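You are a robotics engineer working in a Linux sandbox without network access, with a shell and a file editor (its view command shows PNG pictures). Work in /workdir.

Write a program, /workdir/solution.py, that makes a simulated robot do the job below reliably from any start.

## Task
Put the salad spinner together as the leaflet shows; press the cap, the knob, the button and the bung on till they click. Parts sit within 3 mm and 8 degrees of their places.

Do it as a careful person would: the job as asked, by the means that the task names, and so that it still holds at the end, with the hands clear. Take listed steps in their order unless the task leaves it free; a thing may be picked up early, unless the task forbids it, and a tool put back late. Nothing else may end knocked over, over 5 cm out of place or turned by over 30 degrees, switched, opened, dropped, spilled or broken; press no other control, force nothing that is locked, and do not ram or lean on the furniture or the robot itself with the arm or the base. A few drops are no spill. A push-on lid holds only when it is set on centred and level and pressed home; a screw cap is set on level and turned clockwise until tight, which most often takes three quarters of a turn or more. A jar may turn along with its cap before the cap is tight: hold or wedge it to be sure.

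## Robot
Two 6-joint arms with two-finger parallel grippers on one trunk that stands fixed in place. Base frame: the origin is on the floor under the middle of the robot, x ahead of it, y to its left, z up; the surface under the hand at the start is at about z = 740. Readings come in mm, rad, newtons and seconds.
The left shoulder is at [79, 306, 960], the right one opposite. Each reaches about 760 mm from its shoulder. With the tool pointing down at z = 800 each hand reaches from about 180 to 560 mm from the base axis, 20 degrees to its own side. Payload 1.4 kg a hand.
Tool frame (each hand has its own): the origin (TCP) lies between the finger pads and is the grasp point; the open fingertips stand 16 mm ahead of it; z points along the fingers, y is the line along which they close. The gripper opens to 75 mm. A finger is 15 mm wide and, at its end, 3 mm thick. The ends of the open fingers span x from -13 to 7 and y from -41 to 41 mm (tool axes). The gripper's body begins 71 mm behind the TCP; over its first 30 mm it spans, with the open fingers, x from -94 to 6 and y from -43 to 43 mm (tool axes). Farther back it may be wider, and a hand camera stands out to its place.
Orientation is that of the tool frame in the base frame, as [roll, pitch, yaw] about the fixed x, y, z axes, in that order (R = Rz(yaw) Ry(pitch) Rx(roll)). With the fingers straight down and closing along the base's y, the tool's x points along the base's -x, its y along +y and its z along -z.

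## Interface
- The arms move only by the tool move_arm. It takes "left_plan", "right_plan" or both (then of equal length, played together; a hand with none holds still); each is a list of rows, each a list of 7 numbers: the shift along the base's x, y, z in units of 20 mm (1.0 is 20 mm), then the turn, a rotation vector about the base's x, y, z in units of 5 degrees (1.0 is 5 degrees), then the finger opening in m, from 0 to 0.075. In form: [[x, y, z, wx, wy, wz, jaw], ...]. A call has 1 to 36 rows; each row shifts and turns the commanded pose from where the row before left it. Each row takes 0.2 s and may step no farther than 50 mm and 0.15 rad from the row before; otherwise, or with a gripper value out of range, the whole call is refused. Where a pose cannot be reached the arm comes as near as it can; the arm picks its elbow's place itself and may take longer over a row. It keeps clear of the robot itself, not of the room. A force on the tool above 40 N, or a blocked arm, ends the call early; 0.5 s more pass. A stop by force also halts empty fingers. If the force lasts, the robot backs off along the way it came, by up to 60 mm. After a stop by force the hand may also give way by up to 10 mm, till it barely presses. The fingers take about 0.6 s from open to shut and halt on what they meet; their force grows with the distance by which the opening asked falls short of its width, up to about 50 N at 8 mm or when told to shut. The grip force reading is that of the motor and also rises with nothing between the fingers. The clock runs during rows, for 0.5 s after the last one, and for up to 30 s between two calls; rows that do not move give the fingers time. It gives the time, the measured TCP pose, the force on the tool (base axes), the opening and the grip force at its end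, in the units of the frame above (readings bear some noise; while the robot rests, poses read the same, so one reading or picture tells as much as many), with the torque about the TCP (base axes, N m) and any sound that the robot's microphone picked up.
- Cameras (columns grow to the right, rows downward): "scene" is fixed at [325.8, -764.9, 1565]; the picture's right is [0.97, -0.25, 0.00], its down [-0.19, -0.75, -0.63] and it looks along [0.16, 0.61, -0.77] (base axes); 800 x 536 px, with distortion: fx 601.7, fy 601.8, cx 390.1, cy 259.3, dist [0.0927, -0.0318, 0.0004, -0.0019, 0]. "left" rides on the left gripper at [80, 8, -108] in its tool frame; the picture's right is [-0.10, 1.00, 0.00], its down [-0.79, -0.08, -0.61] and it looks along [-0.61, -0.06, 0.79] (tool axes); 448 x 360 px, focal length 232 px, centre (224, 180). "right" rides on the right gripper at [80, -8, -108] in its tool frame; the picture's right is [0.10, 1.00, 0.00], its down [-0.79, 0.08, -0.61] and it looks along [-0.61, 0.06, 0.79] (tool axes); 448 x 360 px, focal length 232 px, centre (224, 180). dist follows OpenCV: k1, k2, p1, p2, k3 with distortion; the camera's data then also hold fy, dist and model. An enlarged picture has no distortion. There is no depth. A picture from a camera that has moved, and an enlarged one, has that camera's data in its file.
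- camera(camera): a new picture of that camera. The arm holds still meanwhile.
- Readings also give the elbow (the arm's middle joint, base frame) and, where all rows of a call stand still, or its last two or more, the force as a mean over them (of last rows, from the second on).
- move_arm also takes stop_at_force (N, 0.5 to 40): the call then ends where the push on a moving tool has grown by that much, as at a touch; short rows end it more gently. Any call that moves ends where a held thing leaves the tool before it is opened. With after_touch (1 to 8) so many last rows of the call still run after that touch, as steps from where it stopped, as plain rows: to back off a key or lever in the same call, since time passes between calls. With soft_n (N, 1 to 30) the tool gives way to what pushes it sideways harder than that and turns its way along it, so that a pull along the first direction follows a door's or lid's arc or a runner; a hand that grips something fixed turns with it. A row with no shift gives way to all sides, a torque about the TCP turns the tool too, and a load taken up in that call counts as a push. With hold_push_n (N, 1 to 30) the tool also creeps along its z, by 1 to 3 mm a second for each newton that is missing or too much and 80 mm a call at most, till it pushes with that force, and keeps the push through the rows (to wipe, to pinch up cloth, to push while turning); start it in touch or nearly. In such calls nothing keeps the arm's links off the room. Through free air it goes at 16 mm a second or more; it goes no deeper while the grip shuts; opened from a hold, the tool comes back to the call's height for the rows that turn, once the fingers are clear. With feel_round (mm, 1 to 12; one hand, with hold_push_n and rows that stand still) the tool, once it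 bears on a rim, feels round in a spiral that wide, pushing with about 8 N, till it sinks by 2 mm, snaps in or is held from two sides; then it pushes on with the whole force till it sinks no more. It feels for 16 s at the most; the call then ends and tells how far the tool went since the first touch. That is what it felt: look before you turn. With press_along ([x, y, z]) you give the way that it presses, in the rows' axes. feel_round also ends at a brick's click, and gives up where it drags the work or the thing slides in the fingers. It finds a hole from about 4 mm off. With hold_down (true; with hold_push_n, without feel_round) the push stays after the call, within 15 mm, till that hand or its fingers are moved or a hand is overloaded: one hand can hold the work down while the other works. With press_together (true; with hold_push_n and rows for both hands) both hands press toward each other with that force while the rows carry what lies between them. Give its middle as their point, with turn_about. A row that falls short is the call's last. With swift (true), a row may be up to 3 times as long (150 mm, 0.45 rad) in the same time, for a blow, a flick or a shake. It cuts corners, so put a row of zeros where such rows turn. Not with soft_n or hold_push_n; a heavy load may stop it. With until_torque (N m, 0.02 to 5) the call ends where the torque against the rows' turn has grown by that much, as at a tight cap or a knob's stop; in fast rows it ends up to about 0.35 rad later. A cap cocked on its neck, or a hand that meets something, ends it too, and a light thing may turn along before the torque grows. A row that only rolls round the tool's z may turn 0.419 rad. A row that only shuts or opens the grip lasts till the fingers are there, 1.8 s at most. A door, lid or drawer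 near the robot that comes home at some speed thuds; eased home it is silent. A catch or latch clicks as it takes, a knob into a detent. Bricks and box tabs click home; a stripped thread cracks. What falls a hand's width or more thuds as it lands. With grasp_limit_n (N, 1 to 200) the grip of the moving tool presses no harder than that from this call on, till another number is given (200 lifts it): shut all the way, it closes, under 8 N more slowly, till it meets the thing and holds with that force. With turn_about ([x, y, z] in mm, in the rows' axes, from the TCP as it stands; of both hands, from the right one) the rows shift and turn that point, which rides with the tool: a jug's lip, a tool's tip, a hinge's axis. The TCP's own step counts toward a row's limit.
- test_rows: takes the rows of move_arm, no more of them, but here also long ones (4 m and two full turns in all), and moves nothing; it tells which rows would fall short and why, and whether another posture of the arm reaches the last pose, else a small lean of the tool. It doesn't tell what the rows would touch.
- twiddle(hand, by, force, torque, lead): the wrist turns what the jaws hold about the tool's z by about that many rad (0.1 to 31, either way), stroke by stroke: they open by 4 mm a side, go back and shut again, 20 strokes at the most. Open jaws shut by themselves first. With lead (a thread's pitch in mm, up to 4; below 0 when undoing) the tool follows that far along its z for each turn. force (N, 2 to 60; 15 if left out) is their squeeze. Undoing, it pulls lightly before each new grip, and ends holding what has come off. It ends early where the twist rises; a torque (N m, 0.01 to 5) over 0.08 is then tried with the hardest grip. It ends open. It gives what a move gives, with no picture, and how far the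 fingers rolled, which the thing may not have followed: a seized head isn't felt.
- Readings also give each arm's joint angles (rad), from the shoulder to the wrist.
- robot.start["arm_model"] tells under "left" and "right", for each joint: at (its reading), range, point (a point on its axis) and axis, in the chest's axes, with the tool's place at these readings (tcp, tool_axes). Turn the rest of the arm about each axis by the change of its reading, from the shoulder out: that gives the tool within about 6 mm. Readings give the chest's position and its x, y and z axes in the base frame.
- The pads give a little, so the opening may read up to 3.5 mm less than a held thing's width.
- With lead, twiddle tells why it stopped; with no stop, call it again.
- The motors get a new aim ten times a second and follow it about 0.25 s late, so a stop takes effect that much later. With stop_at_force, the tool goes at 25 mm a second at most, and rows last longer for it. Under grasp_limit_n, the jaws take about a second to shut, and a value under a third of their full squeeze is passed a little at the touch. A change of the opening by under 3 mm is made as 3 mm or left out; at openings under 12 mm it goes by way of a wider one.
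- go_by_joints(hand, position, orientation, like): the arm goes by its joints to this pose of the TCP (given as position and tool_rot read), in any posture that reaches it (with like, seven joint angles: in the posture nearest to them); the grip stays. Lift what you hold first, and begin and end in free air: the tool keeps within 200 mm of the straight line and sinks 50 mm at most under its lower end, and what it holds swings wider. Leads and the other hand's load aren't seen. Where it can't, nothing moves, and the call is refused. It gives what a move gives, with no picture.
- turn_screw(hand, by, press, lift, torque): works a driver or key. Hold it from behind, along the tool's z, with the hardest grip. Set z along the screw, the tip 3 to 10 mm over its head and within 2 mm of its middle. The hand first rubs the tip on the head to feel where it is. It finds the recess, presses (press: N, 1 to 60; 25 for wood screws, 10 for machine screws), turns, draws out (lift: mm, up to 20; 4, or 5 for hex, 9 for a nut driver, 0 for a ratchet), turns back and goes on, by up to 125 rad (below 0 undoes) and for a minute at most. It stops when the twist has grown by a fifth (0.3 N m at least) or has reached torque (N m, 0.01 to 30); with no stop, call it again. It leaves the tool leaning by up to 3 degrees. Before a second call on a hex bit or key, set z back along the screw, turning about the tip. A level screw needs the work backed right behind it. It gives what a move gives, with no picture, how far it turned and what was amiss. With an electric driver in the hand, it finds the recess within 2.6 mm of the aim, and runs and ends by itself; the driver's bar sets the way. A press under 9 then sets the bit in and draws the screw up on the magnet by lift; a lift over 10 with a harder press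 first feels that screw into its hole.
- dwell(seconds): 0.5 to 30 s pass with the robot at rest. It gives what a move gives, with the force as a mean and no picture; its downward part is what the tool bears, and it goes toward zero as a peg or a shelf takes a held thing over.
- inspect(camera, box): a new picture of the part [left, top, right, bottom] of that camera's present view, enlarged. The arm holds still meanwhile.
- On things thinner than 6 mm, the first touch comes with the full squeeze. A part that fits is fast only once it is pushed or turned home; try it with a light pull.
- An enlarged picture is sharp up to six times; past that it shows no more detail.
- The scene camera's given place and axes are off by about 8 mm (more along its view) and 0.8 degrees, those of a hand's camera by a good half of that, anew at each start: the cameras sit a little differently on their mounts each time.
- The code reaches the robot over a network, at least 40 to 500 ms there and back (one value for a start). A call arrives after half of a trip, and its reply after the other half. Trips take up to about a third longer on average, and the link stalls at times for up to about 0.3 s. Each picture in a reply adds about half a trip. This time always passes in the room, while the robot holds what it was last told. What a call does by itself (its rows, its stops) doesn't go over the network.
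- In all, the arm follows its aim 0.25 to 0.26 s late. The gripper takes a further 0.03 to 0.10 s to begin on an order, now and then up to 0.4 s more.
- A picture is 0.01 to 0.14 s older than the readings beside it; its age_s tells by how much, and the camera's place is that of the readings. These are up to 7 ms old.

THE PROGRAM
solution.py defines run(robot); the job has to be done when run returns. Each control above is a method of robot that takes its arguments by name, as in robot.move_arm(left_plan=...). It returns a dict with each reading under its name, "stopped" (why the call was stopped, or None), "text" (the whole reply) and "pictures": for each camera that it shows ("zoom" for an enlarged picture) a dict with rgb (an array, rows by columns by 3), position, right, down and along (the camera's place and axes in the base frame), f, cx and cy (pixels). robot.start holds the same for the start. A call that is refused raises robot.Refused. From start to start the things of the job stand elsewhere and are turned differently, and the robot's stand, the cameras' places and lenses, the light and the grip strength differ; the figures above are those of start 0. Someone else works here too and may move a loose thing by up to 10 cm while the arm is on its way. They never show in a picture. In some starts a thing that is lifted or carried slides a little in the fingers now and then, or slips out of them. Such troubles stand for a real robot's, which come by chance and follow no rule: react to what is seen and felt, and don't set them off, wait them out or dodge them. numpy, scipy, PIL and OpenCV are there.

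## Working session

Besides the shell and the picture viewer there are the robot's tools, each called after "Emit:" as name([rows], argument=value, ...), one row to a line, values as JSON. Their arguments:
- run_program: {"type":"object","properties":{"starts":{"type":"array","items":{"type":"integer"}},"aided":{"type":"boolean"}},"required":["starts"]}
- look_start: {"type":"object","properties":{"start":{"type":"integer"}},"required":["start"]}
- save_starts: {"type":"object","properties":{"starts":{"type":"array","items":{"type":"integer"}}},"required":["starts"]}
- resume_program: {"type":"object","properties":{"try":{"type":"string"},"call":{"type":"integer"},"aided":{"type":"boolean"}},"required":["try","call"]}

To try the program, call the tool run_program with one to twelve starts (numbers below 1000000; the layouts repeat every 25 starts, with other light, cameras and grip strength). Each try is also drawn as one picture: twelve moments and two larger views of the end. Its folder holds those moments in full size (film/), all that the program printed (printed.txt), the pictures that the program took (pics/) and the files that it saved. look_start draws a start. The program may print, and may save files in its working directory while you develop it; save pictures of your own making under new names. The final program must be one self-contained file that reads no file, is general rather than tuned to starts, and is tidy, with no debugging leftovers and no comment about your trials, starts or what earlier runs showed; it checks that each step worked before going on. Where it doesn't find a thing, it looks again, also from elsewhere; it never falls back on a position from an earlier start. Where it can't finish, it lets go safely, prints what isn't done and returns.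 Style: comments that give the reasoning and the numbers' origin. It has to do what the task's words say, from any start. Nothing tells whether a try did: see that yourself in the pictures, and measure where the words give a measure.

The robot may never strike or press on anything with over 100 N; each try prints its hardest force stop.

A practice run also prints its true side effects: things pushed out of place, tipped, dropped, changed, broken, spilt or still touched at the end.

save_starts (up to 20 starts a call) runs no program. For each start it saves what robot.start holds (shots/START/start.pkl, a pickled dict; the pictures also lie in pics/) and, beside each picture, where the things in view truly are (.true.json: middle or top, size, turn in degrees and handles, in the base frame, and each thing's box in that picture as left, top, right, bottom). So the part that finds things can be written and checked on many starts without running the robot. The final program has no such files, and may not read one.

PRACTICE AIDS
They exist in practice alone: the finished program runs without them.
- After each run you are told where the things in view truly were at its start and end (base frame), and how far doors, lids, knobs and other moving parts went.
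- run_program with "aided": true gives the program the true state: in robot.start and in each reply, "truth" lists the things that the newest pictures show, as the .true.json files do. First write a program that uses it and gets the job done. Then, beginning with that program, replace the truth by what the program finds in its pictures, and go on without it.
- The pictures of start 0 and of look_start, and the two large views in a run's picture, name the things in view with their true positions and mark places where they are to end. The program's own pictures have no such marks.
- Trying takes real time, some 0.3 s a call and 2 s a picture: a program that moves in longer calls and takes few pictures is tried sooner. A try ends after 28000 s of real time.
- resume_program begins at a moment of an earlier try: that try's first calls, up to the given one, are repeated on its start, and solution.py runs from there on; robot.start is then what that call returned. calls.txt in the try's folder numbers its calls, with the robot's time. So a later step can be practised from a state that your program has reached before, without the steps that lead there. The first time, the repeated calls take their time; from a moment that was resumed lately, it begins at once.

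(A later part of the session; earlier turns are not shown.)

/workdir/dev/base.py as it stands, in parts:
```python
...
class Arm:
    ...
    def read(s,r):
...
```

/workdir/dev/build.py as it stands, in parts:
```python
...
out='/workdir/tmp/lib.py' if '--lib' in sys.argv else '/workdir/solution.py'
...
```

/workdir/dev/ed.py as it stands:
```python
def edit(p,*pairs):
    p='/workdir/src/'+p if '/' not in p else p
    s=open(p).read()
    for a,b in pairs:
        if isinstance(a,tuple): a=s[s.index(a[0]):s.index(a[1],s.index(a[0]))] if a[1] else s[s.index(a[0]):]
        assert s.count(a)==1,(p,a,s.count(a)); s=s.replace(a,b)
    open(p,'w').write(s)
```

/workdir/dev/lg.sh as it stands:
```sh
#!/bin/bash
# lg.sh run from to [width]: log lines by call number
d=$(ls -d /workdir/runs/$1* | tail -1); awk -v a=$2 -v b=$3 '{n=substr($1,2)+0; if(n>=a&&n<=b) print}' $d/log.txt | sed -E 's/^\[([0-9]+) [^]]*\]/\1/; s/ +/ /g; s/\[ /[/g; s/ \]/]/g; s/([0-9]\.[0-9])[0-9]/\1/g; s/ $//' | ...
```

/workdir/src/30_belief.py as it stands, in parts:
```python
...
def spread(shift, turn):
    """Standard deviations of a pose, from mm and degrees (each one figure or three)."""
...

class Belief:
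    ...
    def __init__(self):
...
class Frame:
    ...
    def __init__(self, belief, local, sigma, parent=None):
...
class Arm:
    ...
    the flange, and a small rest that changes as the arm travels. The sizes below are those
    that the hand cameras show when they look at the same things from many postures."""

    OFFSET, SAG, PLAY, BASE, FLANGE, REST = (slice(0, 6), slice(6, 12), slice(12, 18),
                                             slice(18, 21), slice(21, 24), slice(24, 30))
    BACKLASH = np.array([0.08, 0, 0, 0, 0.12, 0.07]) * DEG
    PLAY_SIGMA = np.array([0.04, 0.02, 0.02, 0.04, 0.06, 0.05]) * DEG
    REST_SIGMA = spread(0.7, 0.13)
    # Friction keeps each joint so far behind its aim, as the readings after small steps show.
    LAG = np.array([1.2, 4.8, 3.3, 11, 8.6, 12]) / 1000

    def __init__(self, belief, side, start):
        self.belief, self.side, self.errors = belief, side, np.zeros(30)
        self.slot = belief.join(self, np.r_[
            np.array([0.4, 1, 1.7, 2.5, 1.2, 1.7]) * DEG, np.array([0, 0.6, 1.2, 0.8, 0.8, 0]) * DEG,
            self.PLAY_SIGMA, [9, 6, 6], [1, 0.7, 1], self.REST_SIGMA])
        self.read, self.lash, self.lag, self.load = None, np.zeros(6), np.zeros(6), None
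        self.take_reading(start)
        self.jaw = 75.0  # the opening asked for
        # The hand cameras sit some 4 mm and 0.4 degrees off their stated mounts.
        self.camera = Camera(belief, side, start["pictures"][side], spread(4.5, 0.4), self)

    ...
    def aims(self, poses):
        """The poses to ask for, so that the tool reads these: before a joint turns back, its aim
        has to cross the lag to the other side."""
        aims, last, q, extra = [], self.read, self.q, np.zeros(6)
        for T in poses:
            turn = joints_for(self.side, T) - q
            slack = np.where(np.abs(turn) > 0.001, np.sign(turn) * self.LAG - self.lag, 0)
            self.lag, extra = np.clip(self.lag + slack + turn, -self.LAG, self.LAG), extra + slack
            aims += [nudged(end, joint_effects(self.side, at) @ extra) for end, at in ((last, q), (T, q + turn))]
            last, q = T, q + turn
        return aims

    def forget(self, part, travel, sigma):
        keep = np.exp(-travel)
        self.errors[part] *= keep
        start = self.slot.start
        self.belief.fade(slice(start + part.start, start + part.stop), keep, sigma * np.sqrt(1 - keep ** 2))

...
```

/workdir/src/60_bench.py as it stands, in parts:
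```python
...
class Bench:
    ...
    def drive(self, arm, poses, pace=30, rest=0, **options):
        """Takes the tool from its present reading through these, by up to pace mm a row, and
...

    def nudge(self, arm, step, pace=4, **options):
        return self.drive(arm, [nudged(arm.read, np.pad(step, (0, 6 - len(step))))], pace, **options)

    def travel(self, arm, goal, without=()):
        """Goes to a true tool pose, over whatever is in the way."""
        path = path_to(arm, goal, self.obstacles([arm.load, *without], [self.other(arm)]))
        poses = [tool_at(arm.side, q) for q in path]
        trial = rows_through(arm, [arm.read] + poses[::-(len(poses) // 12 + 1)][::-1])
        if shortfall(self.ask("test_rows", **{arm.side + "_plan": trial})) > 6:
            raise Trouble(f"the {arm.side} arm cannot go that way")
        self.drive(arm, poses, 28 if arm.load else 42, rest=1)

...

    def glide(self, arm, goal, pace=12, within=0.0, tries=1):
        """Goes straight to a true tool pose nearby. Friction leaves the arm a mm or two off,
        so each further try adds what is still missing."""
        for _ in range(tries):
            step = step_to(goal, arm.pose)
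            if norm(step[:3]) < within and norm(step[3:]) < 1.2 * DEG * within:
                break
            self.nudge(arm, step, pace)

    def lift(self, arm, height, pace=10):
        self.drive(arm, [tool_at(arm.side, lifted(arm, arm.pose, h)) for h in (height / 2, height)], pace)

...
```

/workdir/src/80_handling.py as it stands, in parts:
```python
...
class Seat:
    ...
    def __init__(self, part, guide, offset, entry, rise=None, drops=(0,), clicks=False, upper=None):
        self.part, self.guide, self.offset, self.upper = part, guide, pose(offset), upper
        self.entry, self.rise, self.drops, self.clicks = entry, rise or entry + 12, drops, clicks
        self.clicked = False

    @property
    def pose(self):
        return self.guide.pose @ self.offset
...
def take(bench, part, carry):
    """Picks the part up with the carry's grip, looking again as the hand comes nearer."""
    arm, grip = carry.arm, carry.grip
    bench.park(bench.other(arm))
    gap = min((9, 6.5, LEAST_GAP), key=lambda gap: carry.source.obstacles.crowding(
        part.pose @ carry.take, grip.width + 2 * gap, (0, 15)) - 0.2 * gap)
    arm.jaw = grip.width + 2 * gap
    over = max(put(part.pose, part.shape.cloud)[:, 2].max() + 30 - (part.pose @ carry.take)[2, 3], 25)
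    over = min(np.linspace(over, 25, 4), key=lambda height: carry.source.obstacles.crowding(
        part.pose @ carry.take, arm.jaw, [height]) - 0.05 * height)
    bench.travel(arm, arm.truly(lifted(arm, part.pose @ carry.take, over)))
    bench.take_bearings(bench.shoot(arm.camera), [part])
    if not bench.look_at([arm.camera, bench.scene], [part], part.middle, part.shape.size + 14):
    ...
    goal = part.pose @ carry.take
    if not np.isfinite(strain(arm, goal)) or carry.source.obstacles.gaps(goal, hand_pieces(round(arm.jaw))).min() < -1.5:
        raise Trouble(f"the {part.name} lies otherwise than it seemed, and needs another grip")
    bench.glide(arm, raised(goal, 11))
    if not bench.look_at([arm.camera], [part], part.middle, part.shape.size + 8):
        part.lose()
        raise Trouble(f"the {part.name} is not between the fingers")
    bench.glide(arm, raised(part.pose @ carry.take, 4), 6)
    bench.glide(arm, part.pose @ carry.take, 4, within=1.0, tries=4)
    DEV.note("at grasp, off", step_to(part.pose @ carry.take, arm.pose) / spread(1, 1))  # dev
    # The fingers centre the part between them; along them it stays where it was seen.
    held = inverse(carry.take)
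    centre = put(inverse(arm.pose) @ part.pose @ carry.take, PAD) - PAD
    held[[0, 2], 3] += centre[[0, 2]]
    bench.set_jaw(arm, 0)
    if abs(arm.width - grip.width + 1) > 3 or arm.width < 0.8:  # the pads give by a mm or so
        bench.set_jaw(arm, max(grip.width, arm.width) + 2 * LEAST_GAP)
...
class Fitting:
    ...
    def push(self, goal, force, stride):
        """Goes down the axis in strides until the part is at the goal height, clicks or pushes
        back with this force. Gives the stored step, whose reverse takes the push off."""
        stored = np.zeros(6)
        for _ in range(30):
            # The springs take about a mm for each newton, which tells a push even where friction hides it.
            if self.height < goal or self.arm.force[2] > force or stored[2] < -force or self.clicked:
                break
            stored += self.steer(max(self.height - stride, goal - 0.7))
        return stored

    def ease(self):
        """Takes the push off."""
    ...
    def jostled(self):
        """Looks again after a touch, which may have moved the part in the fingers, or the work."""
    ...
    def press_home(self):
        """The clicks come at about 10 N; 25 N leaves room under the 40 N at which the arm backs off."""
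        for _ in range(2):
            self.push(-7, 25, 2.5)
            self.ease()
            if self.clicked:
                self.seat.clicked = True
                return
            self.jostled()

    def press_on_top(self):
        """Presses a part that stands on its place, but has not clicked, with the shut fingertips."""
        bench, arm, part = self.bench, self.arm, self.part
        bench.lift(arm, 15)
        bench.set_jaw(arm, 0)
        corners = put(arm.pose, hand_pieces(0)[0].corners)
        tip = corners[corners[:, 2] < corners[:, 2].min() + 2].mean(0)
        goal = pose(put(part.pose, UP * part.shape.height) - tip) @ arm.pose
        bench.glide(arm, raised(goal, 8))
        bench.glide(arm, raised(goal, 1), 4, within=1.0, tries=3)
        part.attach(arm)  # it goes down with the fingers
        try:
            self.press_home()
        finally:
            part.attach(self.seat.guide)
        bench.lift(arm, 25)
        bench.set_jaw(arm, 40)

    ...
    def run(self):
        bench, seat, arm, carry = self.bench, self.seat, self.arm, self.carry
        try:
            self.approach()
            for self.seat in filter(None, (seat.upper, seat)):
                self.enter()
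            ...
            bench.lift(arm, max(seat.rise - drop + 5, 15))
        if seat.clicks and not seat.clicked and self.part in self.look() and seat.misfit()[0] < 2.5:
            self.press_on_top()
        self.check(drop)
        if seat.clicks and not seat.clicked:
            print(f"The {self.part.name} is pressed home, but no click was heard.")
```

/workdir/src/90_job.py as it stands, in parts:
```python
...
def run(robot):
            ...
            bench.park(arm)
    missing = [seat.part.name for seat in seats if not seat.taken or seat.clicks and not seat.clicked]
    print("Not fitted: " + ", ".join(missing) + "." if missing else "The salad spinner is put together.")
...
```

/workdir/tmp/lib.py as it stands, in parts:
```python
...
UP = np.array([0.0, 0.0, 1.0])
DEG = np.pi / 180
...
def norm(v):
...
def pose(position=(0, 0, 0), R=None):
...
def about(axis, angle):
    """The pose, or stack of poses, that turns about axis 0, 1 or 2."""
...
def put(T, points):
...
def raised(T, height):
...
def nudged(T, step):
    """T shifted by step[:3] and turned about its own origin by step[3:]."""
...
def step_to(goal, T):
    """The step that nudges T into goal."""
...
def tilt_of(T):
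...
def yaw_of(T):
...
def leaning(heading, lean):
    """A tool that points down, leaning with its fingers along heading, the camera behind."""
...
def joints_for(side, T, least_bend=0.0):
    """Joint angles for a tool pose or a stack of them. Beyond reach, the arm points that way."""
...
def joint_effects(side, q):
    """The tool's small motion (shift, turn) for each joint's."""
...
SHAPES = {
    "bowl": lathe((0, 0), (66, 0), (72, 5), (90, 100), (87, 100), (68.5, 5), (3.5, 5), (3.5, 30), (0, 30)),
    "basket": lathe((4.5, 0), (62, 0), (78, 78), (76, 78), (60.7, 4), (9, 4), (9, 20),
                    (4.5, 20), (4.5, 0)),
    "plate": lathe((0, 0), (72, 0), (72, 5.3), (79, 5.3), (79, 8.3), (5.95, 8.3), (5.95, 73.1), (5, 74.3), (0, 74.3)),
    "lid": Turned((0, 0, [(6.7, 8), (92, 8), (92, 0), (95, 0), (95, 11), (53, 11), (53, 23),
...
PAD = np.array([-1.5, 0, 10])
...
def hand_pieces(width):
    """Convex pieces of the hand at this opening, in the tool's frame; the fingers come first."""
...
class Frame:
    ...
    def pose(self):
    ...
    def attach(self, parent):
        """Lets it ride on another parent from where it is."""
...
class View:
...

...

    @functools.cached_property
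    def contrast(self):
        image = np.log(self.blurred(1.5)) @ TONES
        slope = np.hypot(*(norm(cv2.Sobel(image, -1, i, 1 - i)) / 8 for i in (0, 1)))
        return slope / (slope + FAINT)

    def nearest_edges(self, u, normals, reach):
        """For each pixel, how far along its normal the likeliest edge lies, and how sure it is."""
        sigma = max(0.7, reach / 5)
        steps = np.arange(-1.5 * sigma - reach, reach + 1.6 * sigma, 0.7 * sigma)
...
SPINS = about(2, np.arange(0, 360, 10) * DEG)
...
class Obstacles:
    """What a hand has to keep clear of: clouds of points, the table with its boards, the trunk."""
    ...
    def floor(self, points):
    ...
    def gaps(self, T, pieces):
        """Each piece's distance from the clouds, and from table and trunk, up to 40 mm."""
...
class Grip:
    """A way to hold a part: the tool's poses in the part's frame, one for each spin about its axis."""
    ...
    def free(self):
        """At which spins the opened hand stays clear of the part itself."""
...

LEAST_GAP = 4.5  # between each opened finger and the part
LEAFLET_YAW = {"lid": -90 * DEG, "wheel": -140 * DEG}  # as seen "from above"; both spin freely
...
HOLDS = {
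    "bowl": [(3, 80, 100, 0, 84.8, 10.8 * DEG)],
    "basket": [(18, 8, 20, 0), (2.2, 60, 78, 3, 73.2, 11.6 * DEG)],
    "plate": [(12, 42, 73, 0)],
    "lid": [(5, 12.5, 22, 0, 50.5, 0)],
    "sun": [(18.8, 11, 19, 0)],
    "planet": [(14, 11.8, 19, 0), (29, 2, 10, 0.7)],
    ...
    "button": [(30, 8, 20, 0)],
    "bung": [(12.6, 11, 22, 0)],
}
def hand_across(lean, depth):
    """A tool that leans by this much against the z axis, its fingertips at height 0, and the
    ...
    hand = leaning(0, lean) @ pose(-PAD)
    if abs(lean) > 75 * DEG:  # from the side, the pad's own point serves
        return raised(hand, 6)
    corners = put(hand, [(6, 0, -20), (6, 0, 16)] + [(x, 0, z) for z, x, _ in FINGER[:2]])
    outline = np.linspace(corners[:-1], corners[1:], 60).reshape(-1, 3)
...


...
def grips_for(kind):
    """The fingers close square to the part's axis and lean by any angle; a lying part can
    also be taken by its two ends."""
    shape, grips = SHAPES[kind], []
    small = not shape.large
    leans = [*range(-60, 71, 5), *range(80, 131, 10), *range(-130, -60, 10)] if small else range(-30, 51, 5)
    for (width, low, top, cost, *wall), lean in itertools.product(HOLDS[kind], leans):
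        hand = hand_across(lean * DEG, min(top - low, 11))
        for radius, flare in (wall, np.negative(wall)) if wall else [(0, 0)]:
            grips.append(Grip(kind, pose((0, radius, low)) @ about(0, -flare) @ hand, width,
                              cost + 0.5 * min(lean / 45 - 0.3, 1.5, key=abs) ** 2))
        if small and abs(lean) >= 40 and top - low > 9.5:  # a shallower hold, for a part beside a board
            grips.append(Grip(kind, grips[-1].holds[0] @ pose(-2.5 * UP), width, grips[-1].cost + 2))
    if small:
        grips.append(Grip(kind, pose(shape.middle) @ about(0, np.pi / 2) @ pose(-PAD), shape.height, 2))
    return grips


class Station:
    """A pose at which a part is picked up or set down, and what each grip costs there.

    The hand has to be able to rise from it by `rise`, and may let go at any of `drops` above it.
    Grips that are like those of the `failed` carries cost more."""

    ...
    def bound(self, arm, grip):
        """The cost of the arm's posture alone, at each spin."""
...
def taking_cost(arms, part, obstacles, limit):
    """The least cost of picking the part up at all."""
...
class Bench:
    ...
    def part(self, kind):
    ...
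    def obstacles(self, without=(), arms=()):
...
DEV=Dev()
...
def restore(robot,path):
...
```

```bash
cd /workdir && cat dev/plantest.py | head -40; cat > tmp/a.py <<'E'
exec(open('/workdir/tmp/lib.py').read())
b,_=restore(object(),'023_start91/ck/0585_knob.pkl')
p=b.part('knob'); print(p.middle,p.pose[:3,2],[ (x.pose[:3,3],yaw_of(x.pose)/DEG) for x in b.boards]); print(b.part('bowl').pose[:3,3],b.part('plunger').middle)
def why(p,ob):
    src=Station(p.pose,ob); out=[]
    for arm,grip in itertools.product(b.arms,grips_for(p.kind)):
        for i in np.flatnonzero(np.isfinite(src.bound(arm,grip))&grip.free):
            T=p.pose@grip.holds[i]; g=np.min([ob.gaps(raised(T,z),hand_pieces(round(grip.width+9))) for z in(0,12,25)],0)
            out.append((g.min(),arm.side,grip.width,180-tilt_of(T)/DEG,np.degrees(np.arcsin(T[2,1])),np.unravel_index(g.argmin(),g.shape),src.bound(arm,grip)[i]))
    for o in sorted(out,key=lambda o:-o[0])[:8]: print('  ',*[np.round(x,1) if not isinstance(x,str) else x for x in o])
why(p,b.obstacles([p])); print('alone'); why(p,b.obstacles(b.parts))
E
python3 tmp/a.py
```

```text
import sys,glob
exec(open('/workdir/tmp/lib.py').read()); DEV.quiet=True
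STEPS=[("basket","bowl",(0,0,7),108,(0,4,8)),("plate","basket",(0,0,72.7),35,(0,)),("lid","bowl",(0,0,92),65,(0,)),("sun","lid",(0,0,11),60,(0,15,30))]+[("planet","lid",(*p,11),28,(0,4,8)) for p in PLANET_PINS]+[
("wheel","lid",(0,0,11),60,(0,4)),("collar","wheel",(0,0,33),28,(0,4)),("cap","collar",(0,0,9),20,(0,)),("knob","wheel",(33,0,25),26,(0,)),("plunger","lid",(-73,0,-4),40,(18,)),("button","lid",(-73,0,12),25,(0,)),("bung","lid",(73,0,12),20,(0,))]
class R: pass
def setup(s,rng):
    r=R(); r.start=pickle.load(open(f'/workdir/shots/{s}/start.pkl','rb')); b=Bench(r); tr=[]
    for k in(s,s+25):
        for f in glob.glob(f'/workdir/shots/{k}/pics/*.true.json'): tr+=json.load(open(f))['things']
    seed_from_truth(b,tr)
    for t in tr:
        if t.get('tilt',0)>60 and t['name'] in TRUE:
            p=b.part(TRUE[t['name']]); c=np.array(t['centre'],float); c[2]=max(c[2],751.5); p.local=pose(c)@about(2,rng.uniform(0,6.3))@about(1,np.pi/2)@pose(-p.shape.middle)
    if not b.boards[1].known:
        B=b.boards[0].local; b.boards[1].local=pose((0,556*np.sign(b.part('bowl').pose[1,3]-B[1,3]),0))@B; b.boards[1].known=True
    return b
def lean_of(T): return np.degrees(np.arctan2(-T[2,0],-T[2,2]))
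move=int(sys.argv[1])
for s in map(int,sys.argv[2:]):
    b=setup(s,np.random.default_rng(s)); t0=time.time(); out=[]; done=[]
    bowl=b.part('bowl')
    if move:
        sp=free_spots(bowl,b.obstacles([bowl])); sp=sp[sp[:,2]==740]
        if len(sp):
            x,y,z,room=sp[np.argmin(norm(sp[:,:2]-(380,0))-2*np.minimum(sp[:,3],25))]; out.append(f'bowl {bowl.pose[:2,3]}->{x:.0f},{y:.0f} room{room:.0f};'); bowl.local=pose((x,y,z))
    for kind,par,off,rise,drops in STEPS:
        p=next((p for p in b.parts if p.kind==kind and p not in done)); done.append(p)
        seat=b.part(par).pose@pose(off)
        if not p.known: out.append(kind+'?'); p.local=seat; p.known=True; continue
        txt=kind
        for leg in range(3):
            ob=b.obstacles([p]); st=Station(seat,ob,rise,drops)
            try: c=plan_carry(b.arms,p,st,ob,LEAFLET_YAW.get(kind))
            except Trouble: txt+=' FAIL'; p.local=seat; break
            txt+=f' {c.arm.side[0].upper()}{lean_of(c.grip.holds[0]):.0f}'+(f'd{c.drop:.0f}' if c.drop else '')+f'({c.cost:.0f})'
            p.local=c.target.pose@c.leave@inverse(c.take)
            if c.target is st: break
            txt+='>'
        if kind in LEAFLET_YAW: txt+=f'y{yaw_of(p.pose)/DEG:.0f}'
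        out.append(txt)
[655.19 117.8  750.56] [-0.71  0.69  0.13] [(array([506.68, 316.98, 747.98]), np.float64(-0.2398079964570823)), (array([ 505.43, -239.55,  747.98]), np.float64(-0.2365969737197353))]
[511.45  39.93 741.7 ] [669.95 200.38 759.62]
   -7.1 left 22.8 47.8 2.0 [1 7] 0.2
   -8.9 left 22.8 48.2 -7.9 [1 7] 0.2
   -9.4 left 22.8 42.8 2.0 [1 2] 0.2
   -9.7 left 22.8 37.8 2.0 [1 2] 0.2
   -9.7 left 22.8 32.8 2.0 [1 2] 0.2
   -9.8 left 22.8 48.7 11.9 [1 7] 0.2
   -10.3 left 22.8 27.8 2.0 [1 2] 0.8
   -11.0 left 22.8 49.9 -17.8 [1 7] 0.3
alone
   -5.4 right 22.8 61.3 61.2 [1 2] 0.6
   -6.1 right 22.8 61.3 -61.2 [1 0] 0.5
   -6.6 right 22.8 61.3 61.2 [1 2] 0.7
   -6.6 right 22.8 62.3 -61.2 [1 0] 0.5
   -7.0 right 22.8 71.1 -70.7 [1 0] 0.5
   -7.1 right 22.8 64.1 -61.2 [1 0] 0.6
   -7.1 left 22.8 47.8 2.0 [1 7] 0.2
   -7.3 right 22.8 61.3 -61.2 [1 0] 0.6
```

```bash
cd /workdir && cat >> tmp/a.py <<'E'
ob=b.obstacles([p]); src=Station(p.pose,ob); arm=b.arms[0]
for n,grip in enumerate(grips_for(p.kind)):
    for i in np.flatnonzero(np.isfinite(src.bound(arm,grip))):
        T=p.pose@grip.holds[i]
        if abs(T[2,1])<.1: print(n,i,grip.free[i],T[:3,3],T[:3,2],ob.gaps(T,hand_pieces(round(grip.width+9))).min(0).round(0))
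E
python3 tmp/a.py | tail -n +20
```

```text
3 31 True [637.31 135.58 747.27] [ 0.35 -0.3  -0.88] [ -9.  15. -10.  14.  14.  23.  40.  39.]
4 31 True [639.9  133.11 745.55] [ 0.41 -0.36 -0.84] [-11.  13. -12.  11.  14.  22.  40.  25.]
5 31 True [638.89 134.01 747.65] [ 0.41 -0.36 -0.84] [ -8.  15. -10.  14.  14.  23.  40.  27.]
6 31 True [639.87 133.16 745.33] [ 0.46 -0.41 -0.79] [-10.  12. -12.  10.  14.  23.  34.  13.]
7 31 True [638.73 134.19 747.31] [ 0.46 -0.41 -0.79] [ -8.  14. -10.  12.  14.  23.  35.  14.]
8 31 True [639.63 133.4  745.2 ] [ 0.5  -0.46 -0.73] [-10.  10. -11.   9.  14.  23.  22.  -0.]
9 31 True [638.38 134.55 747.03] [ 0.5  -0.46 -0.73] [-8. 12. -9. 11. 14. 24. 24.  2.]
10 31 True [639.84 132.93 750.65] [ 0.54 -0.5  -0.67] [-4. 15. -5. 13. 14. 26. 15. -7.]
11 31 True [639.89 132.79 752.46] [ 0.58 -0.54 -0.61] [ -1.  15.  -3.  14.  14.  27.   5. -18.]
12 31 True [639.95 132.7  753.09] [ 0.62 -0.58 -0.53] [  0.  15.  -1.  13.  14.  28.  -6. -30.]
13 31 True [640.02 132.64 752.86] [ 0.64 -0.61 -0.46] [  1.  13.  -0.  12.  14.  30. -18. -42.]
14 31 True [640.18 132.5  752.56] [ 0.67 -0.64 -0.38] [  2.  12.   0.  11.  14.  32. -30. -54.]
15 31 True [640.07 132.63 752.22] [ 0.69 -0.66 -0.3 ] [  2.  11.   1.   9.  14.  34. -42. -66.]
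16 31 True [639.57 133.12 752.27] [ 0.7  -0.68 -0.21] [  4.   9.   2.   8.  12.  22. -53. -76.]
17 31 True [639.11 133.59 751.78] [ 0.71 -0.69 -0.13] [  4.   5.   3.   6.   5.   5. -65. -87.]
18 31 True [638.76 133.96 751.41] [ 0.71 -0.7  -0.04] [  5.   1.   4.  -0.  -3. -12. -75. -97.]
19 31 True [638.48 134.25 750.93] [ 0.71 -0.7   0.05] [   5.   -6.    4.   -7.  -12.  -33.  -86. -108.]
```

```bash
cd /workdir && cat > tmp/e.py <<'E'
exec(open('/workdir/dev/ed.py').read())
edit('50_planning.py',
(('    @functools.cached_property\n    def free(self):','LEAST_GAP = 4.5'),'''    @functools.cached_property
    def free(self):
        """At which spins the hand stays clear of the part itself, from open to nearly shut."""
        own, holds = Obstacles([SHAPES[self.kind].cloud]), self.holds[:None if self.kind in LEAFLET_YAW else 1]
        return np.resize([all(own.gaps(hold, hand_pieces(round(self.width + 2 * gap))).min() > least
                              for gap, least in ((LEAST_GAP, 0.4), (2, 0))) for hold in holds], len(SPINS))


'''),
('"sun": [(18.8, 11, 19, 0)],','"sun": [(18.8, 12, 19, 0), (22, 2, 10, 2)],'),
('"bung": [(12.6, 11, 22, 0)],','"bung": [(12.6, 11, 22, 0), (29, 6, 9, 4)],'),
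('''    if abs(lean) > 75 * DEG:  # from the side, the pad's own point serves
        return raised(hand, 6)
''',''),
(('    shape, grips = SHAPES[kind], []\n    small','class Station'),'''    shape, grips = SHAPES[kind], []
    for width, low, top, cost, *wall in HOLDS[kind]:
        holds = []
        for lean in range(-30, 51, 5) if shape.large else range(-45, 66, 5):  # from above, down to the least height
            hand = hand_across(lean * DEG, min(top - low, 11))
            holds += [(lean, 0, pose((0, radius, low)) @ about(0, -flare) @ hand)
                      for radius, flare in ((wall, np.negative(wall)) if wall else [(0, 0)])]
        if not shape.large:  # from the side or from below, with the pad's own point or a shallower one
            leans = [lean for lean in range(-180, 180, 5) if abs(lean) > 35 and (abs(lean) < 70 or lean % 10 == 0)]
            holds += [(lean, 0.5 + 0.6 * short, raised(leaning(0, lean * DEG), min(low + 6, (low + top) / 2))
                       @ pose(-PAD - UP * short)) for lean in leans for short in (0, 3)]
        grips += [Grip(kind, hold, width, cost + more + 0.5 * min(abs(lean / 45 - 0.3), 1.5) ** 2)
                  for lean, more, hold in holds]
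    if not shape.large:
        grips += [Grip(kind, pose(shape.middle) @ about(0, np.pi / 2) @ pose(-PAD - UP * short), shape.height, 2 + 0.6 * short)
                  for short in (0, 3)]
    return grips


'''))
E
python3 tmp/e.py; python3 dev/build.py --lib; cat > dev/cover.py <<'E'
import sys
exec(open('/workdir/tmp/lib.py').read()); DEV.quiet=True
b,_=restore(object(),'023_start91/ck/0585_knob.pkl'); rng=np.random.default_rng(0)
for k in('knob','plunger','button','bung'): b.part(k).known=False
from scipy.spatial import ConvexHull
def rests(kind):
    """stable attitudes (tilt) of a turned part"""
    c=SHAPES[kind].cloud; pts=np.c_[norm(c[:,:2]),c[:,2]]; pts=np.r_[pts,pts*[-1,1]]; h=ConvexHull(pts); out=set()
    for s,e in zip(h.simplices,h.equations):
        if norm(pts[s[0]]-pts[s[1]])>6: out.add(round(np.degrees(np.arccos(-e[1]))))
    return sorted(out)
for kind in sys.argv[2:]:
    p=b.part(kind); p.attach(None); was=p.known; ob=b.obstacles([p]); print(kind,len(grips_for(kind)),sum(g.free.any() for g in grips_for(kind)))
    for tilt in rests(kind):
        res=[]; t0=time.time()
        while len(res)<int(sys.argv[1]):
            xy=rng.uniform((300,-420),(720,480))
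            if norm(xy-(511,40))<110: continue
            T=about(2,rng.uniform(0,6.3))@about(1,tilt*DEG); pts=put(T,p.shape.cloud); pts[:,:2]+=xy-put(T,p.shape.middle)[:2]
            z=(ob.floor(pts)-pts[:,2]).max(); p.local=pose((*(xy-put(T,p.shape.middle)[:2]),z))@T
            res.append((*xy,taking_cost(b.arms,p,ob,25)))
        r=np.array(res); bad=r[r[:,2]>=25]
        print('  tilt',tilt,f'{(time.time()-t0)/len(r):.1f}s median {np.median(r[:,2]):.1f} fails {len(bad)}/{len(r)}',*[f'({x:.0f},{y:.0f})' for x,y,_ in bad],flush=True)
    p.known=False
E
(python3 dev/cover.py 60 knob plunger sun collar > tmp/c1.txt &  python3 dev/cover.py 60 planet cap button bung > tmp/c2.txt; wait); cat tmp/c1.txt tmp/c2.txt
```

```text
/workdir/tmp/lib.py 2380 lines
knob 95 95
  tilt 0 0.3s median 0.1 fails 0/60
  tilt 83 0.6s median 1.7 fails 8/60 (665,151) (628,17) (654,-38) (709,33) (684,9) (647,59) (719,-105) (645,106)
  tilt 90 0.7s median 2.0 fails 7/60 (712,97) (653,18) (693,-71) (714,-35) (703,123) (692,-24) (678,-17)
  tilt 180 0.6s median 1.8 fails 6/60 (676,-6) (704,-7) (617,-28) (661,-0) (632,-2) (715,-46)
plunger 95 95
  tilt 0 0.5s median 0.1 fails 2/60 (622,11) (654,34)
  tilt 90 0.6s median 2.2 fails 10/60 (659,-324) (632,-173) (669,34) (634,-23) (696,-319) (636,-64) (643,-298) (646,-11) (681,-408) (706,-112)
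  tilt 180 0.5s median 2.3 fails 12/60 (683,-282) (669,172) (710,285) (713,-352) (691,-131) (704,235) (648,70) (709,-347) (671,-119) (716,-199) (639,-121) (707,366)
sun 188 128
  tilt 0 0.3s median 0.2 fails 3/60 (708,-23) (666,35) (632,4)
  tilt 90 0.5s median 2.5 fails 7/60 (675,-7) (681,-66) (586,124) (651,3) (681,99) (714,122) (657,-33)
  tilt 105 0.5s median 3.7 fails 6/60 (698,-58) (691,-40) (644,26) (654,-21) (716,-153) (615,-71)
  tilt 180 0.6s median 3.8 fails 6/60 (687,16) (718,-273) (666,-76) (658,-11) (661,31) (606,-20)
collar 95 95
  tilt 0 0.9s median 0.5 fails 2/60 (697,-76) (707,-22)
  tilt 90 0.6s median 1.9 fails 6/60 (712,216) (710,-254) (601,-58) (686,51) (662,-77) (697,41)
  tilt 180 0.9s median 4.0 fails 8/60 (689,-51) (662,-214) (621,-113) (653,-251) (711,-354) (720,-192) (690,-357) (675,-189)
planet 188 121
  tilt 0 0.4s median 0.2 fails 2/60 (701,30) (670,40)
  tilt 90 0.7s median 2.2 fails 6/60 (628,17) (654,-38) (709,33) (684,9) (647,59) (719,-105)
  tilt 136 0.6s median 2.6 fails 7/60 (712,97) (653,18) (693,-71) (714,-35) (703,123) (692,-24) (678,-17)
  tilt 180 0.6s median 2.5 fails 6/60 (676,-6) (704,-7) (617,-28) (661,-0) (632,-2) (715,-46)
cap 95 95
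  tilt 0 0.8s median 0.4 fails 3/60 (622,11) (654,34) (705,50)
  tilt 90 0.4s median 1.8 fails 5/60 (669,34) (634,-23) (636,-64) (646,-11) (706,-112)
button 95 95
  tilt 0 0.5s median 0.1 fails 1/60 (648,70)
  tilt 90 0.4s median 1.8 fails 4/60 (708,-23) (666,35) (632,4) (683,119)
  tilt 177 0.5s median 2.0 fails 5/60 (675,-7) (681,-66) (651,3) (714,122) (657,-33)
bung 188 129
  tilt 0 0.4s median 0.1 fails 1/60 (644,26)
  tilt 50 0.5s median 0.5 fails 4/60 (687,16) (658,-11) (661,31) (606,-20)
  tilt 122 0.7s median 5.9 fails 8/60 (712,-294) (697,-76) (707,-22) (718,288) (451,-72) (714,127) (623,90) (656,101)
  tilt 180 0.5s median 5.7 fails 4/60 (686,51) (634,-25) (662,-77) (697,41)
```

```bash
cd /workdir && cat > tmp/e.py <<'E'
exec(open('/workdir/dev/ed.py').read())
edit('30_belief.py',
(('    # Friction keeps each joint so far behind','    def __init__(self, belief, side, start):'),'''    # Friction keeps each joint so far behind its aim, as the readings after small steps show. The
    # first three joints also slip by as much at random, so only half of their lag is made up for.
    LAG, MADE_UP = np.array([1.2, 4.8, 3.3, 11, 8.6, 12]) / 1000, np.array([0.6, 0.6, 0.6, 1, 1, 1])

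'''),
('self.read, self.lash, self.lag, self.load = None, np.zeros(6), np.zeros(6), None','self.read, self.load, self.lash, self.lag, self.aim = None, None, np.zeros(6), np.zeros(6), np.zeros(6)'),
(('        aims, last, q, extra = [], self.read','    def forget'),'''        aims, last, q, extra, before = [], self.read, self.q, np.zeros(6), self.lag
        for T in poses:
            turn = joints_for(self.side, T) - q
            slack = np.where(np.abs(turn) > 0.001, np.sign(turn) * self.LAG - self.lag, 0) * self.MADE_UP
            self.lag, extra = np.clip(self.lag + slack + turn, -self.LAG, self.LAG), extra + slack
            aims += [nudged(end, joint_effects(self.side, at) @ extra) for end, at in ((last, q), (T, q + turn))]
            last, q = T, q + turn
        self.aim = q + before + extra
        return aims

    def review_lag(self):
        """After a short step, where the joints have got to tells as much of their lag as the forecast."""
        self.lag = np.clip((self.lag + self.aim - self.q) / 2, -self.LAG, self.LAG)

'''))
edit('60_bench.py',
(('    def nudge(self','    def travel'),'''    def nudge(self, arm, step, pace=4):
        """A short step; one row of rest lets the arm settle before it is read."""
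        self.drive(arm, [nudged(arm.read, np.pad(step, (0, 6 - len(step))))], pace, rest=1)
        arm.review_lag()

'''),
(('    def glide(self','    def lift'),'''    def glide(self, arm, goal, pace=12, within=0.0, tries=1):
        """Goes straight to a true tool pose nearby. Each step ends a mm or two off at random, so
        it is repeated until the height is `within` so much, and the rest within a little more."""
        for _ in range(tries):
            step = step_to(goal, arm.pose)
            if np.all(np.abs(step) < within * spread((1.5, 1.5, 1), 1.5)):
                break
            self.nudge(arm, step, pace)

'''))
edit('80_handling.py',
('        self.clicked = False\n\n    @property\n    def pose','        self.pressed = self.done = False\n\n    @property\n    def pose'),
('''    gap = min((9, 6.5, LEAST_GAP), key''','''    # Opened only a little, fingertips that come too deep land on a gear or flange, not beside it.
    gap = min((9, 6.5, LEAST_GAP)[part.kind in ("planet", "bung"):], key'''),
('within=1.0, tries=4)','within=1.0, tries=8)'),
('stored[2] < -force or self.clicked','stored[2] < -force - 5 or self.clicked'),
(('        for _ in range(2):\n            self.push(-7, 25, 2.5)','    def press_on_top'),'''        for _ in range(2):
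            self.push(-7, 25, 2.5)
            firm = self.arm.force[2] > 20
            self.ease()
            if not self.clicked:
                self.jostled()
            # A click that comes between two calls goes unheard; then the part's height has to tell.
            if self.clicked or firm and self.height < 0.8:
                self.seat.pressed = True
                return

'''),
('        if seat.clicks and not seat.clicked and self.part','        if seat.clicks and not seat.pressed and self.part'),
('''        if seat.clicks and not seat.clicked:
            print(f"The {self.part.name} is pressed home, but no click was heard.")''','''        seat.done = seat.pressed or not seat.clicks'''))
edit('90_job.py',
('if not seat.taken or seat.clicks and not seat.clicked]','if not seat.done]'))
E
python3 tmp/e.py; grep -n "\.clicked\|nudge(" src/*.py | cut -c1-150; cat dev/ed.py; sed -n 1,12p runs/023_start77/calls.txt
```

```text
src/60_bench.py:94:    def nudge(self, arm, step, pace=4):
src/60_bench.py:129:            self.nudge(arm, step, pace)
src/80_handling.py:188:        self.bench.nudge(self.arm, step, pace)
src/80_handling.py:198:            if self.height < goal or self.arm.force[2] > force or stored[2] < -force - 5 or self.clicked:
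src/80_handling.py:207:                self.bench.nudge(self.arm, UP * np.clip(self.arm.force[2] / 2.5, 1.5, 6))
src/80_handling.py:247:                bench.nudge(self.arm, UP * 4 - stored[:3])
src/80_handling.py:262:            if (self.height > inside or seat.misfit()[0] > 1.5) and not self.clicked:
src/80_handling.py:268:                    bench.nudge(self.arm, -stored)
src/80_handling.py:272:            if self.clicked or self.height < seat.entry - 2.5 and seat.misfit()[0] < 2:
src/80_handling.py:275:            bench.nudge(self.arm, UP * 4 - stored[:3])
src/80_handling.py:302:            if not self.clicked:
src/80_handling.py:305:            if self.clicked or firm and self.height < 0.8:
def edit(p,*pairs):
    p='/workdir/src/'+p if '/' not in p else p
    s=open(p).read()
    for a,b in pairs:
        if isinstance(a,tuple): a=s[s.index(a[0]):s.index(a[1],s.index(a[0]))] if a[1] else s[s.index(a[0]):]
        assert s.count(a)==1,(p,a,s.count(a)); s=s.replace(a,b)
    open(p,'w').write(s)
1 0.2 s test_rows
2 4.5 s move_arm
3 4.8 s test_rows
4 9.1 s move_arm
5 9.4 s camera
6 10.1 s inspect
7 11.7 s inspect
8 12.6 s inspect
9 13.7 s inspect
10 15.0 s inspect
11 16.3 s test_rows
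12 21.6 s move_arm
```

```bash
cd /workdir && dev/lg.sh 023_start77 800 882 140 | grep -vE "fit (scene|left|right) px.* lid" | sed -E 's/ w [0-9. ]+$//' | cut -c1-130 | head -130
```

```text
800 move l 1 [0.0 0.0 -3.7] -> [411.5 63.8 889.3] F [-0.2 0.5 0.9]
800 steer 12.3 at [-0.4 0.3 12.7] slant 0.3 doubt 0.7
802 fit left px5.0 button m0.9 n143 s0.3 ok d [-0.0 -0.0 0.1] [-0.2 -0. 0.]
802 fit scene button not visible
802 seen at [0.4 0.0 13.6] slant 0.1 doubt 0.4
804 move r 26 [391.4 424.5 16.9] -> [468.1 -128.3 1023.5] F [3.9 0. 2.6]
805 fit right px0.8 wheel m0.8 n72 s0.0 ok d [0.0 -0.2 -0.1] [0.1 -0.0 -0.0]
805 fit right plate not visible
805 fit right basket not visible
805 fit right bowl not visible
808 fit left px5.0 button m0.8 n143 s0.2 ok d [-0. -0.0 0.0] [-0.1 -0.0 0.]
808 fit scene button not visible
808 fit right px3.9 button m0.8 n71 s3.0 ok d [-0.3 0.5 0.6] [-0.3 -0.2 0.0]
808 seen at [0.0 0.6 13.4] slant 0.1 doubt 0.2
809 move l 1 [-0.1 -0.8 -2.9] -> [411.8 62.5 886.5] F [-0.4 0.1 1.3]
809 steer 10.5 at [-0.0 -0.1 11.5] slant 0.1 doubt 0.2
812 fit left px5.0 button m0.9 n140 s0.1 ok d [0.0 -0.1 0.] [-0.0 -0.0 0.]
812 fit scene button not visible
812 fit right px3.9 button m0.8 n72 s0.7 ok d [-0.0 0.2 0.2] [-0.2 -0.1 -0.0]
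812 seen at [0.5 0.0 11.0] slant 0.3 doubt 0.2
813 move l 1 [-0.5 0. -2.] -> [412. 62.3 884.7] F [0.2 -0.5 1.3]
813 steer 9.0 at [0.5 -0.0 9.8] slant 0.1 doubt 0.2
814 move l 1 [-0.4 0.0 -2.] -> [411.1 63. 882.6] F [1.7 0.2 6.2]
814 steer 7.9 at [-0.5 0.6 7.7] slant 0.1 doubt 0.3
815 move l 1 [0.6 -0.6 -2.] -> [410.8 62.5 882.2] F [-1.1 1.5 6.2]
815 steer 5.8 at [-0.8 0.2 7.3] slant 0.2 doubt 0.3
816 move l 1 [0.8 -0.2 -2.0] -> [410.8 62.9 881.4] F [-2.6 1.6 9.7]
816 steer 5.3 at [-1. 0.4 6.5] slant 0.2 doubt 0.3
819 fit left px5.0 button m0.9 n140 s0.1 ok d [0.0 -0.2 -0.1] [-0.0 -0.0 0.]
819 fit scene button not visible
819 fit right px3.9 button m0.8 n65 s0.7 ok d [-0.1 0.3 0.4] [-0.3 -0.2 0.0]
819 seen at [-0.6 0.9 7.7] slant 0.3 doubt 0.2
819 ENTRY FAILED
820 move l 6 [-4.1 2.6 12.7] -> [410.4 63.3 885.6] F [1. 0.3 -1.8]
823 fit left px5.0 button m0.9 n142 s0.1 ok d [0.0 -0.0 -0.0] [0.1 0.0 -0.]
823 fit scene button not visible
823 fit right px3.9 button m0.8 n70 s6.0 ok d [0.1 -0.5 -0.6] [-0.1 -0.0 -0.0]
823 fit left px5.0 button m0.9 n142 s0.0 ok d [0. -0.0 -0.0] [0.1 0.0 -0.]
823 fit scene button not visible
823 fit right px3.9 button m0.8 n70 s0.2 ok d [0.0 -0.0 -0.0] [-0.0 -0.0 -0.]
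823 seen at [-1.4 1.3 9.8] slant 0.4 doubt 0.1
826 fit left px5.0 button m0.9 n142 s0.0 ok d [0.0 -0.0 -0.0] [0.1 0.0 -0.]
826 fit scene button not visible
826 fit right px3.9 button m0.8 n70 s0.1 ok d [0.0 -0. 0.0] [-0.1 0. -0.0]
826 seen at [-1.3 1.1 10.2] slant 0.4 doubt 0.1
827 move l 2 [0.8 -0.7 -3.5] -> [411.5 62.2 886.5] F [-2.6 2.2 0.2]
827 steer 10.5 at [-0.1 -0.3 10.6] slant 0.4 doubt 0.3
830 fit left px5.0 button m0.9 n140 s0.0 ok d [0.0 -0.0 -0.0] [0.0 0.0 -0.]
830 fit scene button not visible
830 fit right px3.9 button m0.8 n71 s2.9 ok d [-0.2 0.3 0.4] [-0.0 -0.1 0.0]
830 seen at [-0.3 -0.2 11.5] slant 0.5 doubt 0.1
831 move l 2 [4.7 -0.3 -3.2] -> [412. 62.6 884.2] F [0.2 0.6 2.]
831 steer 9.5 at [0.1 -0.2 8.9] slant 0.3 doubt 0.2
832 move l 1 [-0.0 0.2 -2.] -> [412.5 62.2 882.7] F [0. 0.3 2.7]
832 steer 6.9 at [0.6 -0.6 7.3] slant 0.4 doubt 0.3
833 move l 2 [0.0 0.1 1.8] -> [412.8 62.7 883.1] F [1.9 -2.8 5.1]
833 steer 5.4 at [0.7 -0.5 7.7] slant 0.6 doubt 0.3
834 move l 1 [-0.7 0.5 -2.] -> [413. 63.2 882.8] F [2.1 -1.4 7.6]
834 steer 5.7 at [1.0 0.0 7.3] slant 0.8 doubt 0.3
837 fit left px5.0 button m0.9 n140 s0.1 ok d [0.0 -0.2 -0.2] [0.0 0.0 -0.]
837 fit scene button not visible
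837 fit right px3.9 button m0.8 n68 s0.5 ok d [0.1 0.2 0.1] [-0.1 -0.2 -0.0]
837 seen at [0.8 -0.5 8.0] slant 0.9 doubt 0.2
838 move l 3 [0.0 1.1 5.3] -> [415. 63.5 884.7] F [-2.7 1.8 -1.]
839 move l 1 [0. 0. 0.] -> [414.1 64.8 882.7] F [-2.9 1.6 3.3] w 28.8 57.4 hold_push_n=5 feel_round=3 the left tool went since the
842 fit left px5.0 button m0.9 n141 s0.1 ok d [0.0 -0.1 -0.1] [0.2 0.1 0.]
842 fit scene button not visible
842 fit right px3.9 button m0.8 n73 s0.2 ok d [-0.0 0.2 0.2] [-0.1 -0.0 -0.0]
842 seen at [2.6 0.7 8.4] slant 2.4 doubt 0.2
842 ENTRY FAILED
843 move l 2 [0. 0. 4.] -> [411.3 66. 883.2] F [-2.5 1.1 -0.2]
846 fit left px5.0 button m0.9 n143 s0.0 ok d [0.0 -0.0 -0.0] [0.1 -0. 0.]
846 fit scene button not visible
846 fit right px3.8 button m0.7 n73 s1.2 ok d [-0.3 -0.1 -0.0] [-0.1 0.0 0.0]
846 seen at [-1.3 3.3 8.8] slant 1.4 doubt 0.2
849 fit left px5.0 button m0.9 n143 s0.0 ok d [-0.0 -0.0 -0.0] [0.0 0.0 0.]
849 fit scene button not visible
849 fit right px3.8 button m0.8 n72 s0.5 ok d [0.1 -0.1 -0.0] [-0.1 -0.0 -0.0]
849 seen at [-1.3 3.3 8.9] slant 1.4 doubt 0.1
850 move l 3 [1.0 -2.3 -2.2] -> [412.7 64.2 883.] F [-1.8 1.8 -1.2]
850 steer 10.5 at [0.8 1.2 7.8] slant 0.3 doubt 0.4
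853 fit left px5.0 button m0.9 n140 s0.0 ok d [-0. -0.0 -0.0] [0.0 0.0 0.]
853 fit scene button not visible
853 fit right px3.8 button m0.8 n68 s1.5 ok d [-0.1 0.3 0.3] [-0.1 -0.1 0.]
853 seen at [0.7 2.8 7.7] slant 0.4 doubt 0.2
854 move l 1 [-0.7 -2.8 2.2] -> [411.6 62.1 884.1] F [-3.4 2.1 0.]
854 steer 10.0 at [0.4 0.1 9.1] slant 0.5 doubt 0.3
855 move l 2 [2.4 -2.0 -3.3] -> [412.6 60.7 882.8] F [-1.9 1.7 2.7]
855 steer 7.1 at [1.2 -1.2 7.7] slant 0.7 doubt 0.4
856 move l 2 [-0.6 0.8 1.8] -> [412.7 61.1 883.3] F [3.3 -2.1 3.5]
856 steer 5.7 at [1.3 -1.1 8.1] slant 0.6 doubt 0.4
857 move l 1 [-1.3 1.1 -1.9] -> [412.5 61.8 882.9] F [1.7 -1.4 6.3]
857 steer 6.2 at [1.0 -0.9 7.7] slant 0.7 doubt 0.4
858 move l 1 [-1. 0.9 -2.] -> [412.4 62. 882.6] F [1.9 -1.5 8.4]
858 steer 5.8 at [0.9 -0.8 7.4] slant 1.0 doubt 0.4
861 fit left px4.9 button m0.9 n140 s0.1 ok d [0.0 -0.2 -0.1] [0.0 0.0 0.]
861 fit scene button not visible
861 fit right px3.9 button m0.8 n65 s0.2 ok d [-0.0 0.2 0.1] [-0.1 -0.2 0.]
861 seen at [0.9 -0.7 8.0] slant 1.1 doubt 0.3
861 ENTRY FAILED
862 move l 7 [1.3 -1.0 7.7] -> [412.7 62.2 887.4] F [-2.7 2.2 -0.4]
865 fit left px5.0 button m0.8 n142 s0.1 ok d [0.0 -0.0 -0.0] [0.1 0.0 0.]
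865 fit scene button not visible
865 fit right px3.9 button m0.8 n72 s0.6 ok d [0.2 -0.0 -0.1] [-0.1 -0.0 -0.0]
865 seen at [0.3 -0.3 12.3] slant 0.8 doubt 0.2
868 fit left px5.0 button m0.8 n140 s0.0 ok d [-0.0 -0.0 -0.0] [0.1 0.0 -0.]
868 fit scene button not visible
868 fit right px3.9 button m0.7 n72 s0.5 ok d [-0.1 0.1 0.0] [-0.1 -0.2 0.0]
868 seen at [0.5 -0.5 12.2] slant 0.9 doubt 0.1
869 move l 2 [2.8 -1.7 0.7] -> [413. 62.4 886.9] F [1.9 -1.1 0.1]
869 steer 10.5 at [1.0 -0.4 11.7] slant 0.8 doubt 0.3
872 fit left px5.0 button m0.9 n142 s0.0 ok d [0. -0.0 -0.0] [0.1 0.0 -0.]
872 fit scene button not visible
872 fit right px3.9 button m0.8 n73 s0.5 ok d [-0.1 -0.0 -0.1] [-0.1 -0.0 0.0]
872 seen at [0.7 -0.5 11.4] slant 0.8 doubt 0.1
873 move l 1 [-0.6 0.5 -1.4] -> [412.1 62.9 884.9] F [2.5 -0.4 0.2]
873 steer 10.0 at [-0.2 0.1 9.6] slant 1.0 doubt 0.2
874 move l 2 [-0.3 0.3 -5.8] -> [411.1 62.6 882.6] F [1.2 -1.7 6.3]
874 steer 7.6 at [-0.6 0.4 7.3] slant 0.9 doubt 0.3
875 move l 1 [0.7 -0.4 -2.] -> [411.2 62.9 882.] F [-1.2 1.3 10.1]
875 steer 5.3 at [-0.7 0.4 6.7] slant 0.9 doubt 0.3
878 fit left px5.0 button m0.9 n140 s0.1 ok d [0.0 -0.2 -0.1] [0.0 0.0 -0.]
878 fit scene button not visible
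878 fit right px3.9 button m0.8 n65 s0.7 ok d [-0.1 0.4 0.3] [-0.3 -0.2 0.0]
878 seen at [-0.9 0.5 7.8] slant 0.8 doubt 0.2
879 move l 2 [-1.8 -0.6 4.9] -> [410.6 62. 882.9] F [3.3 -0.4 4.]
880 move l 1 [0. 0. 0.] -> [411.5 61.7 875.] F [2. -0.2 3.1] w 28.8 57.3 hold_push_n=5 feel_round=3 stopped in row 1 (left hand): 
```

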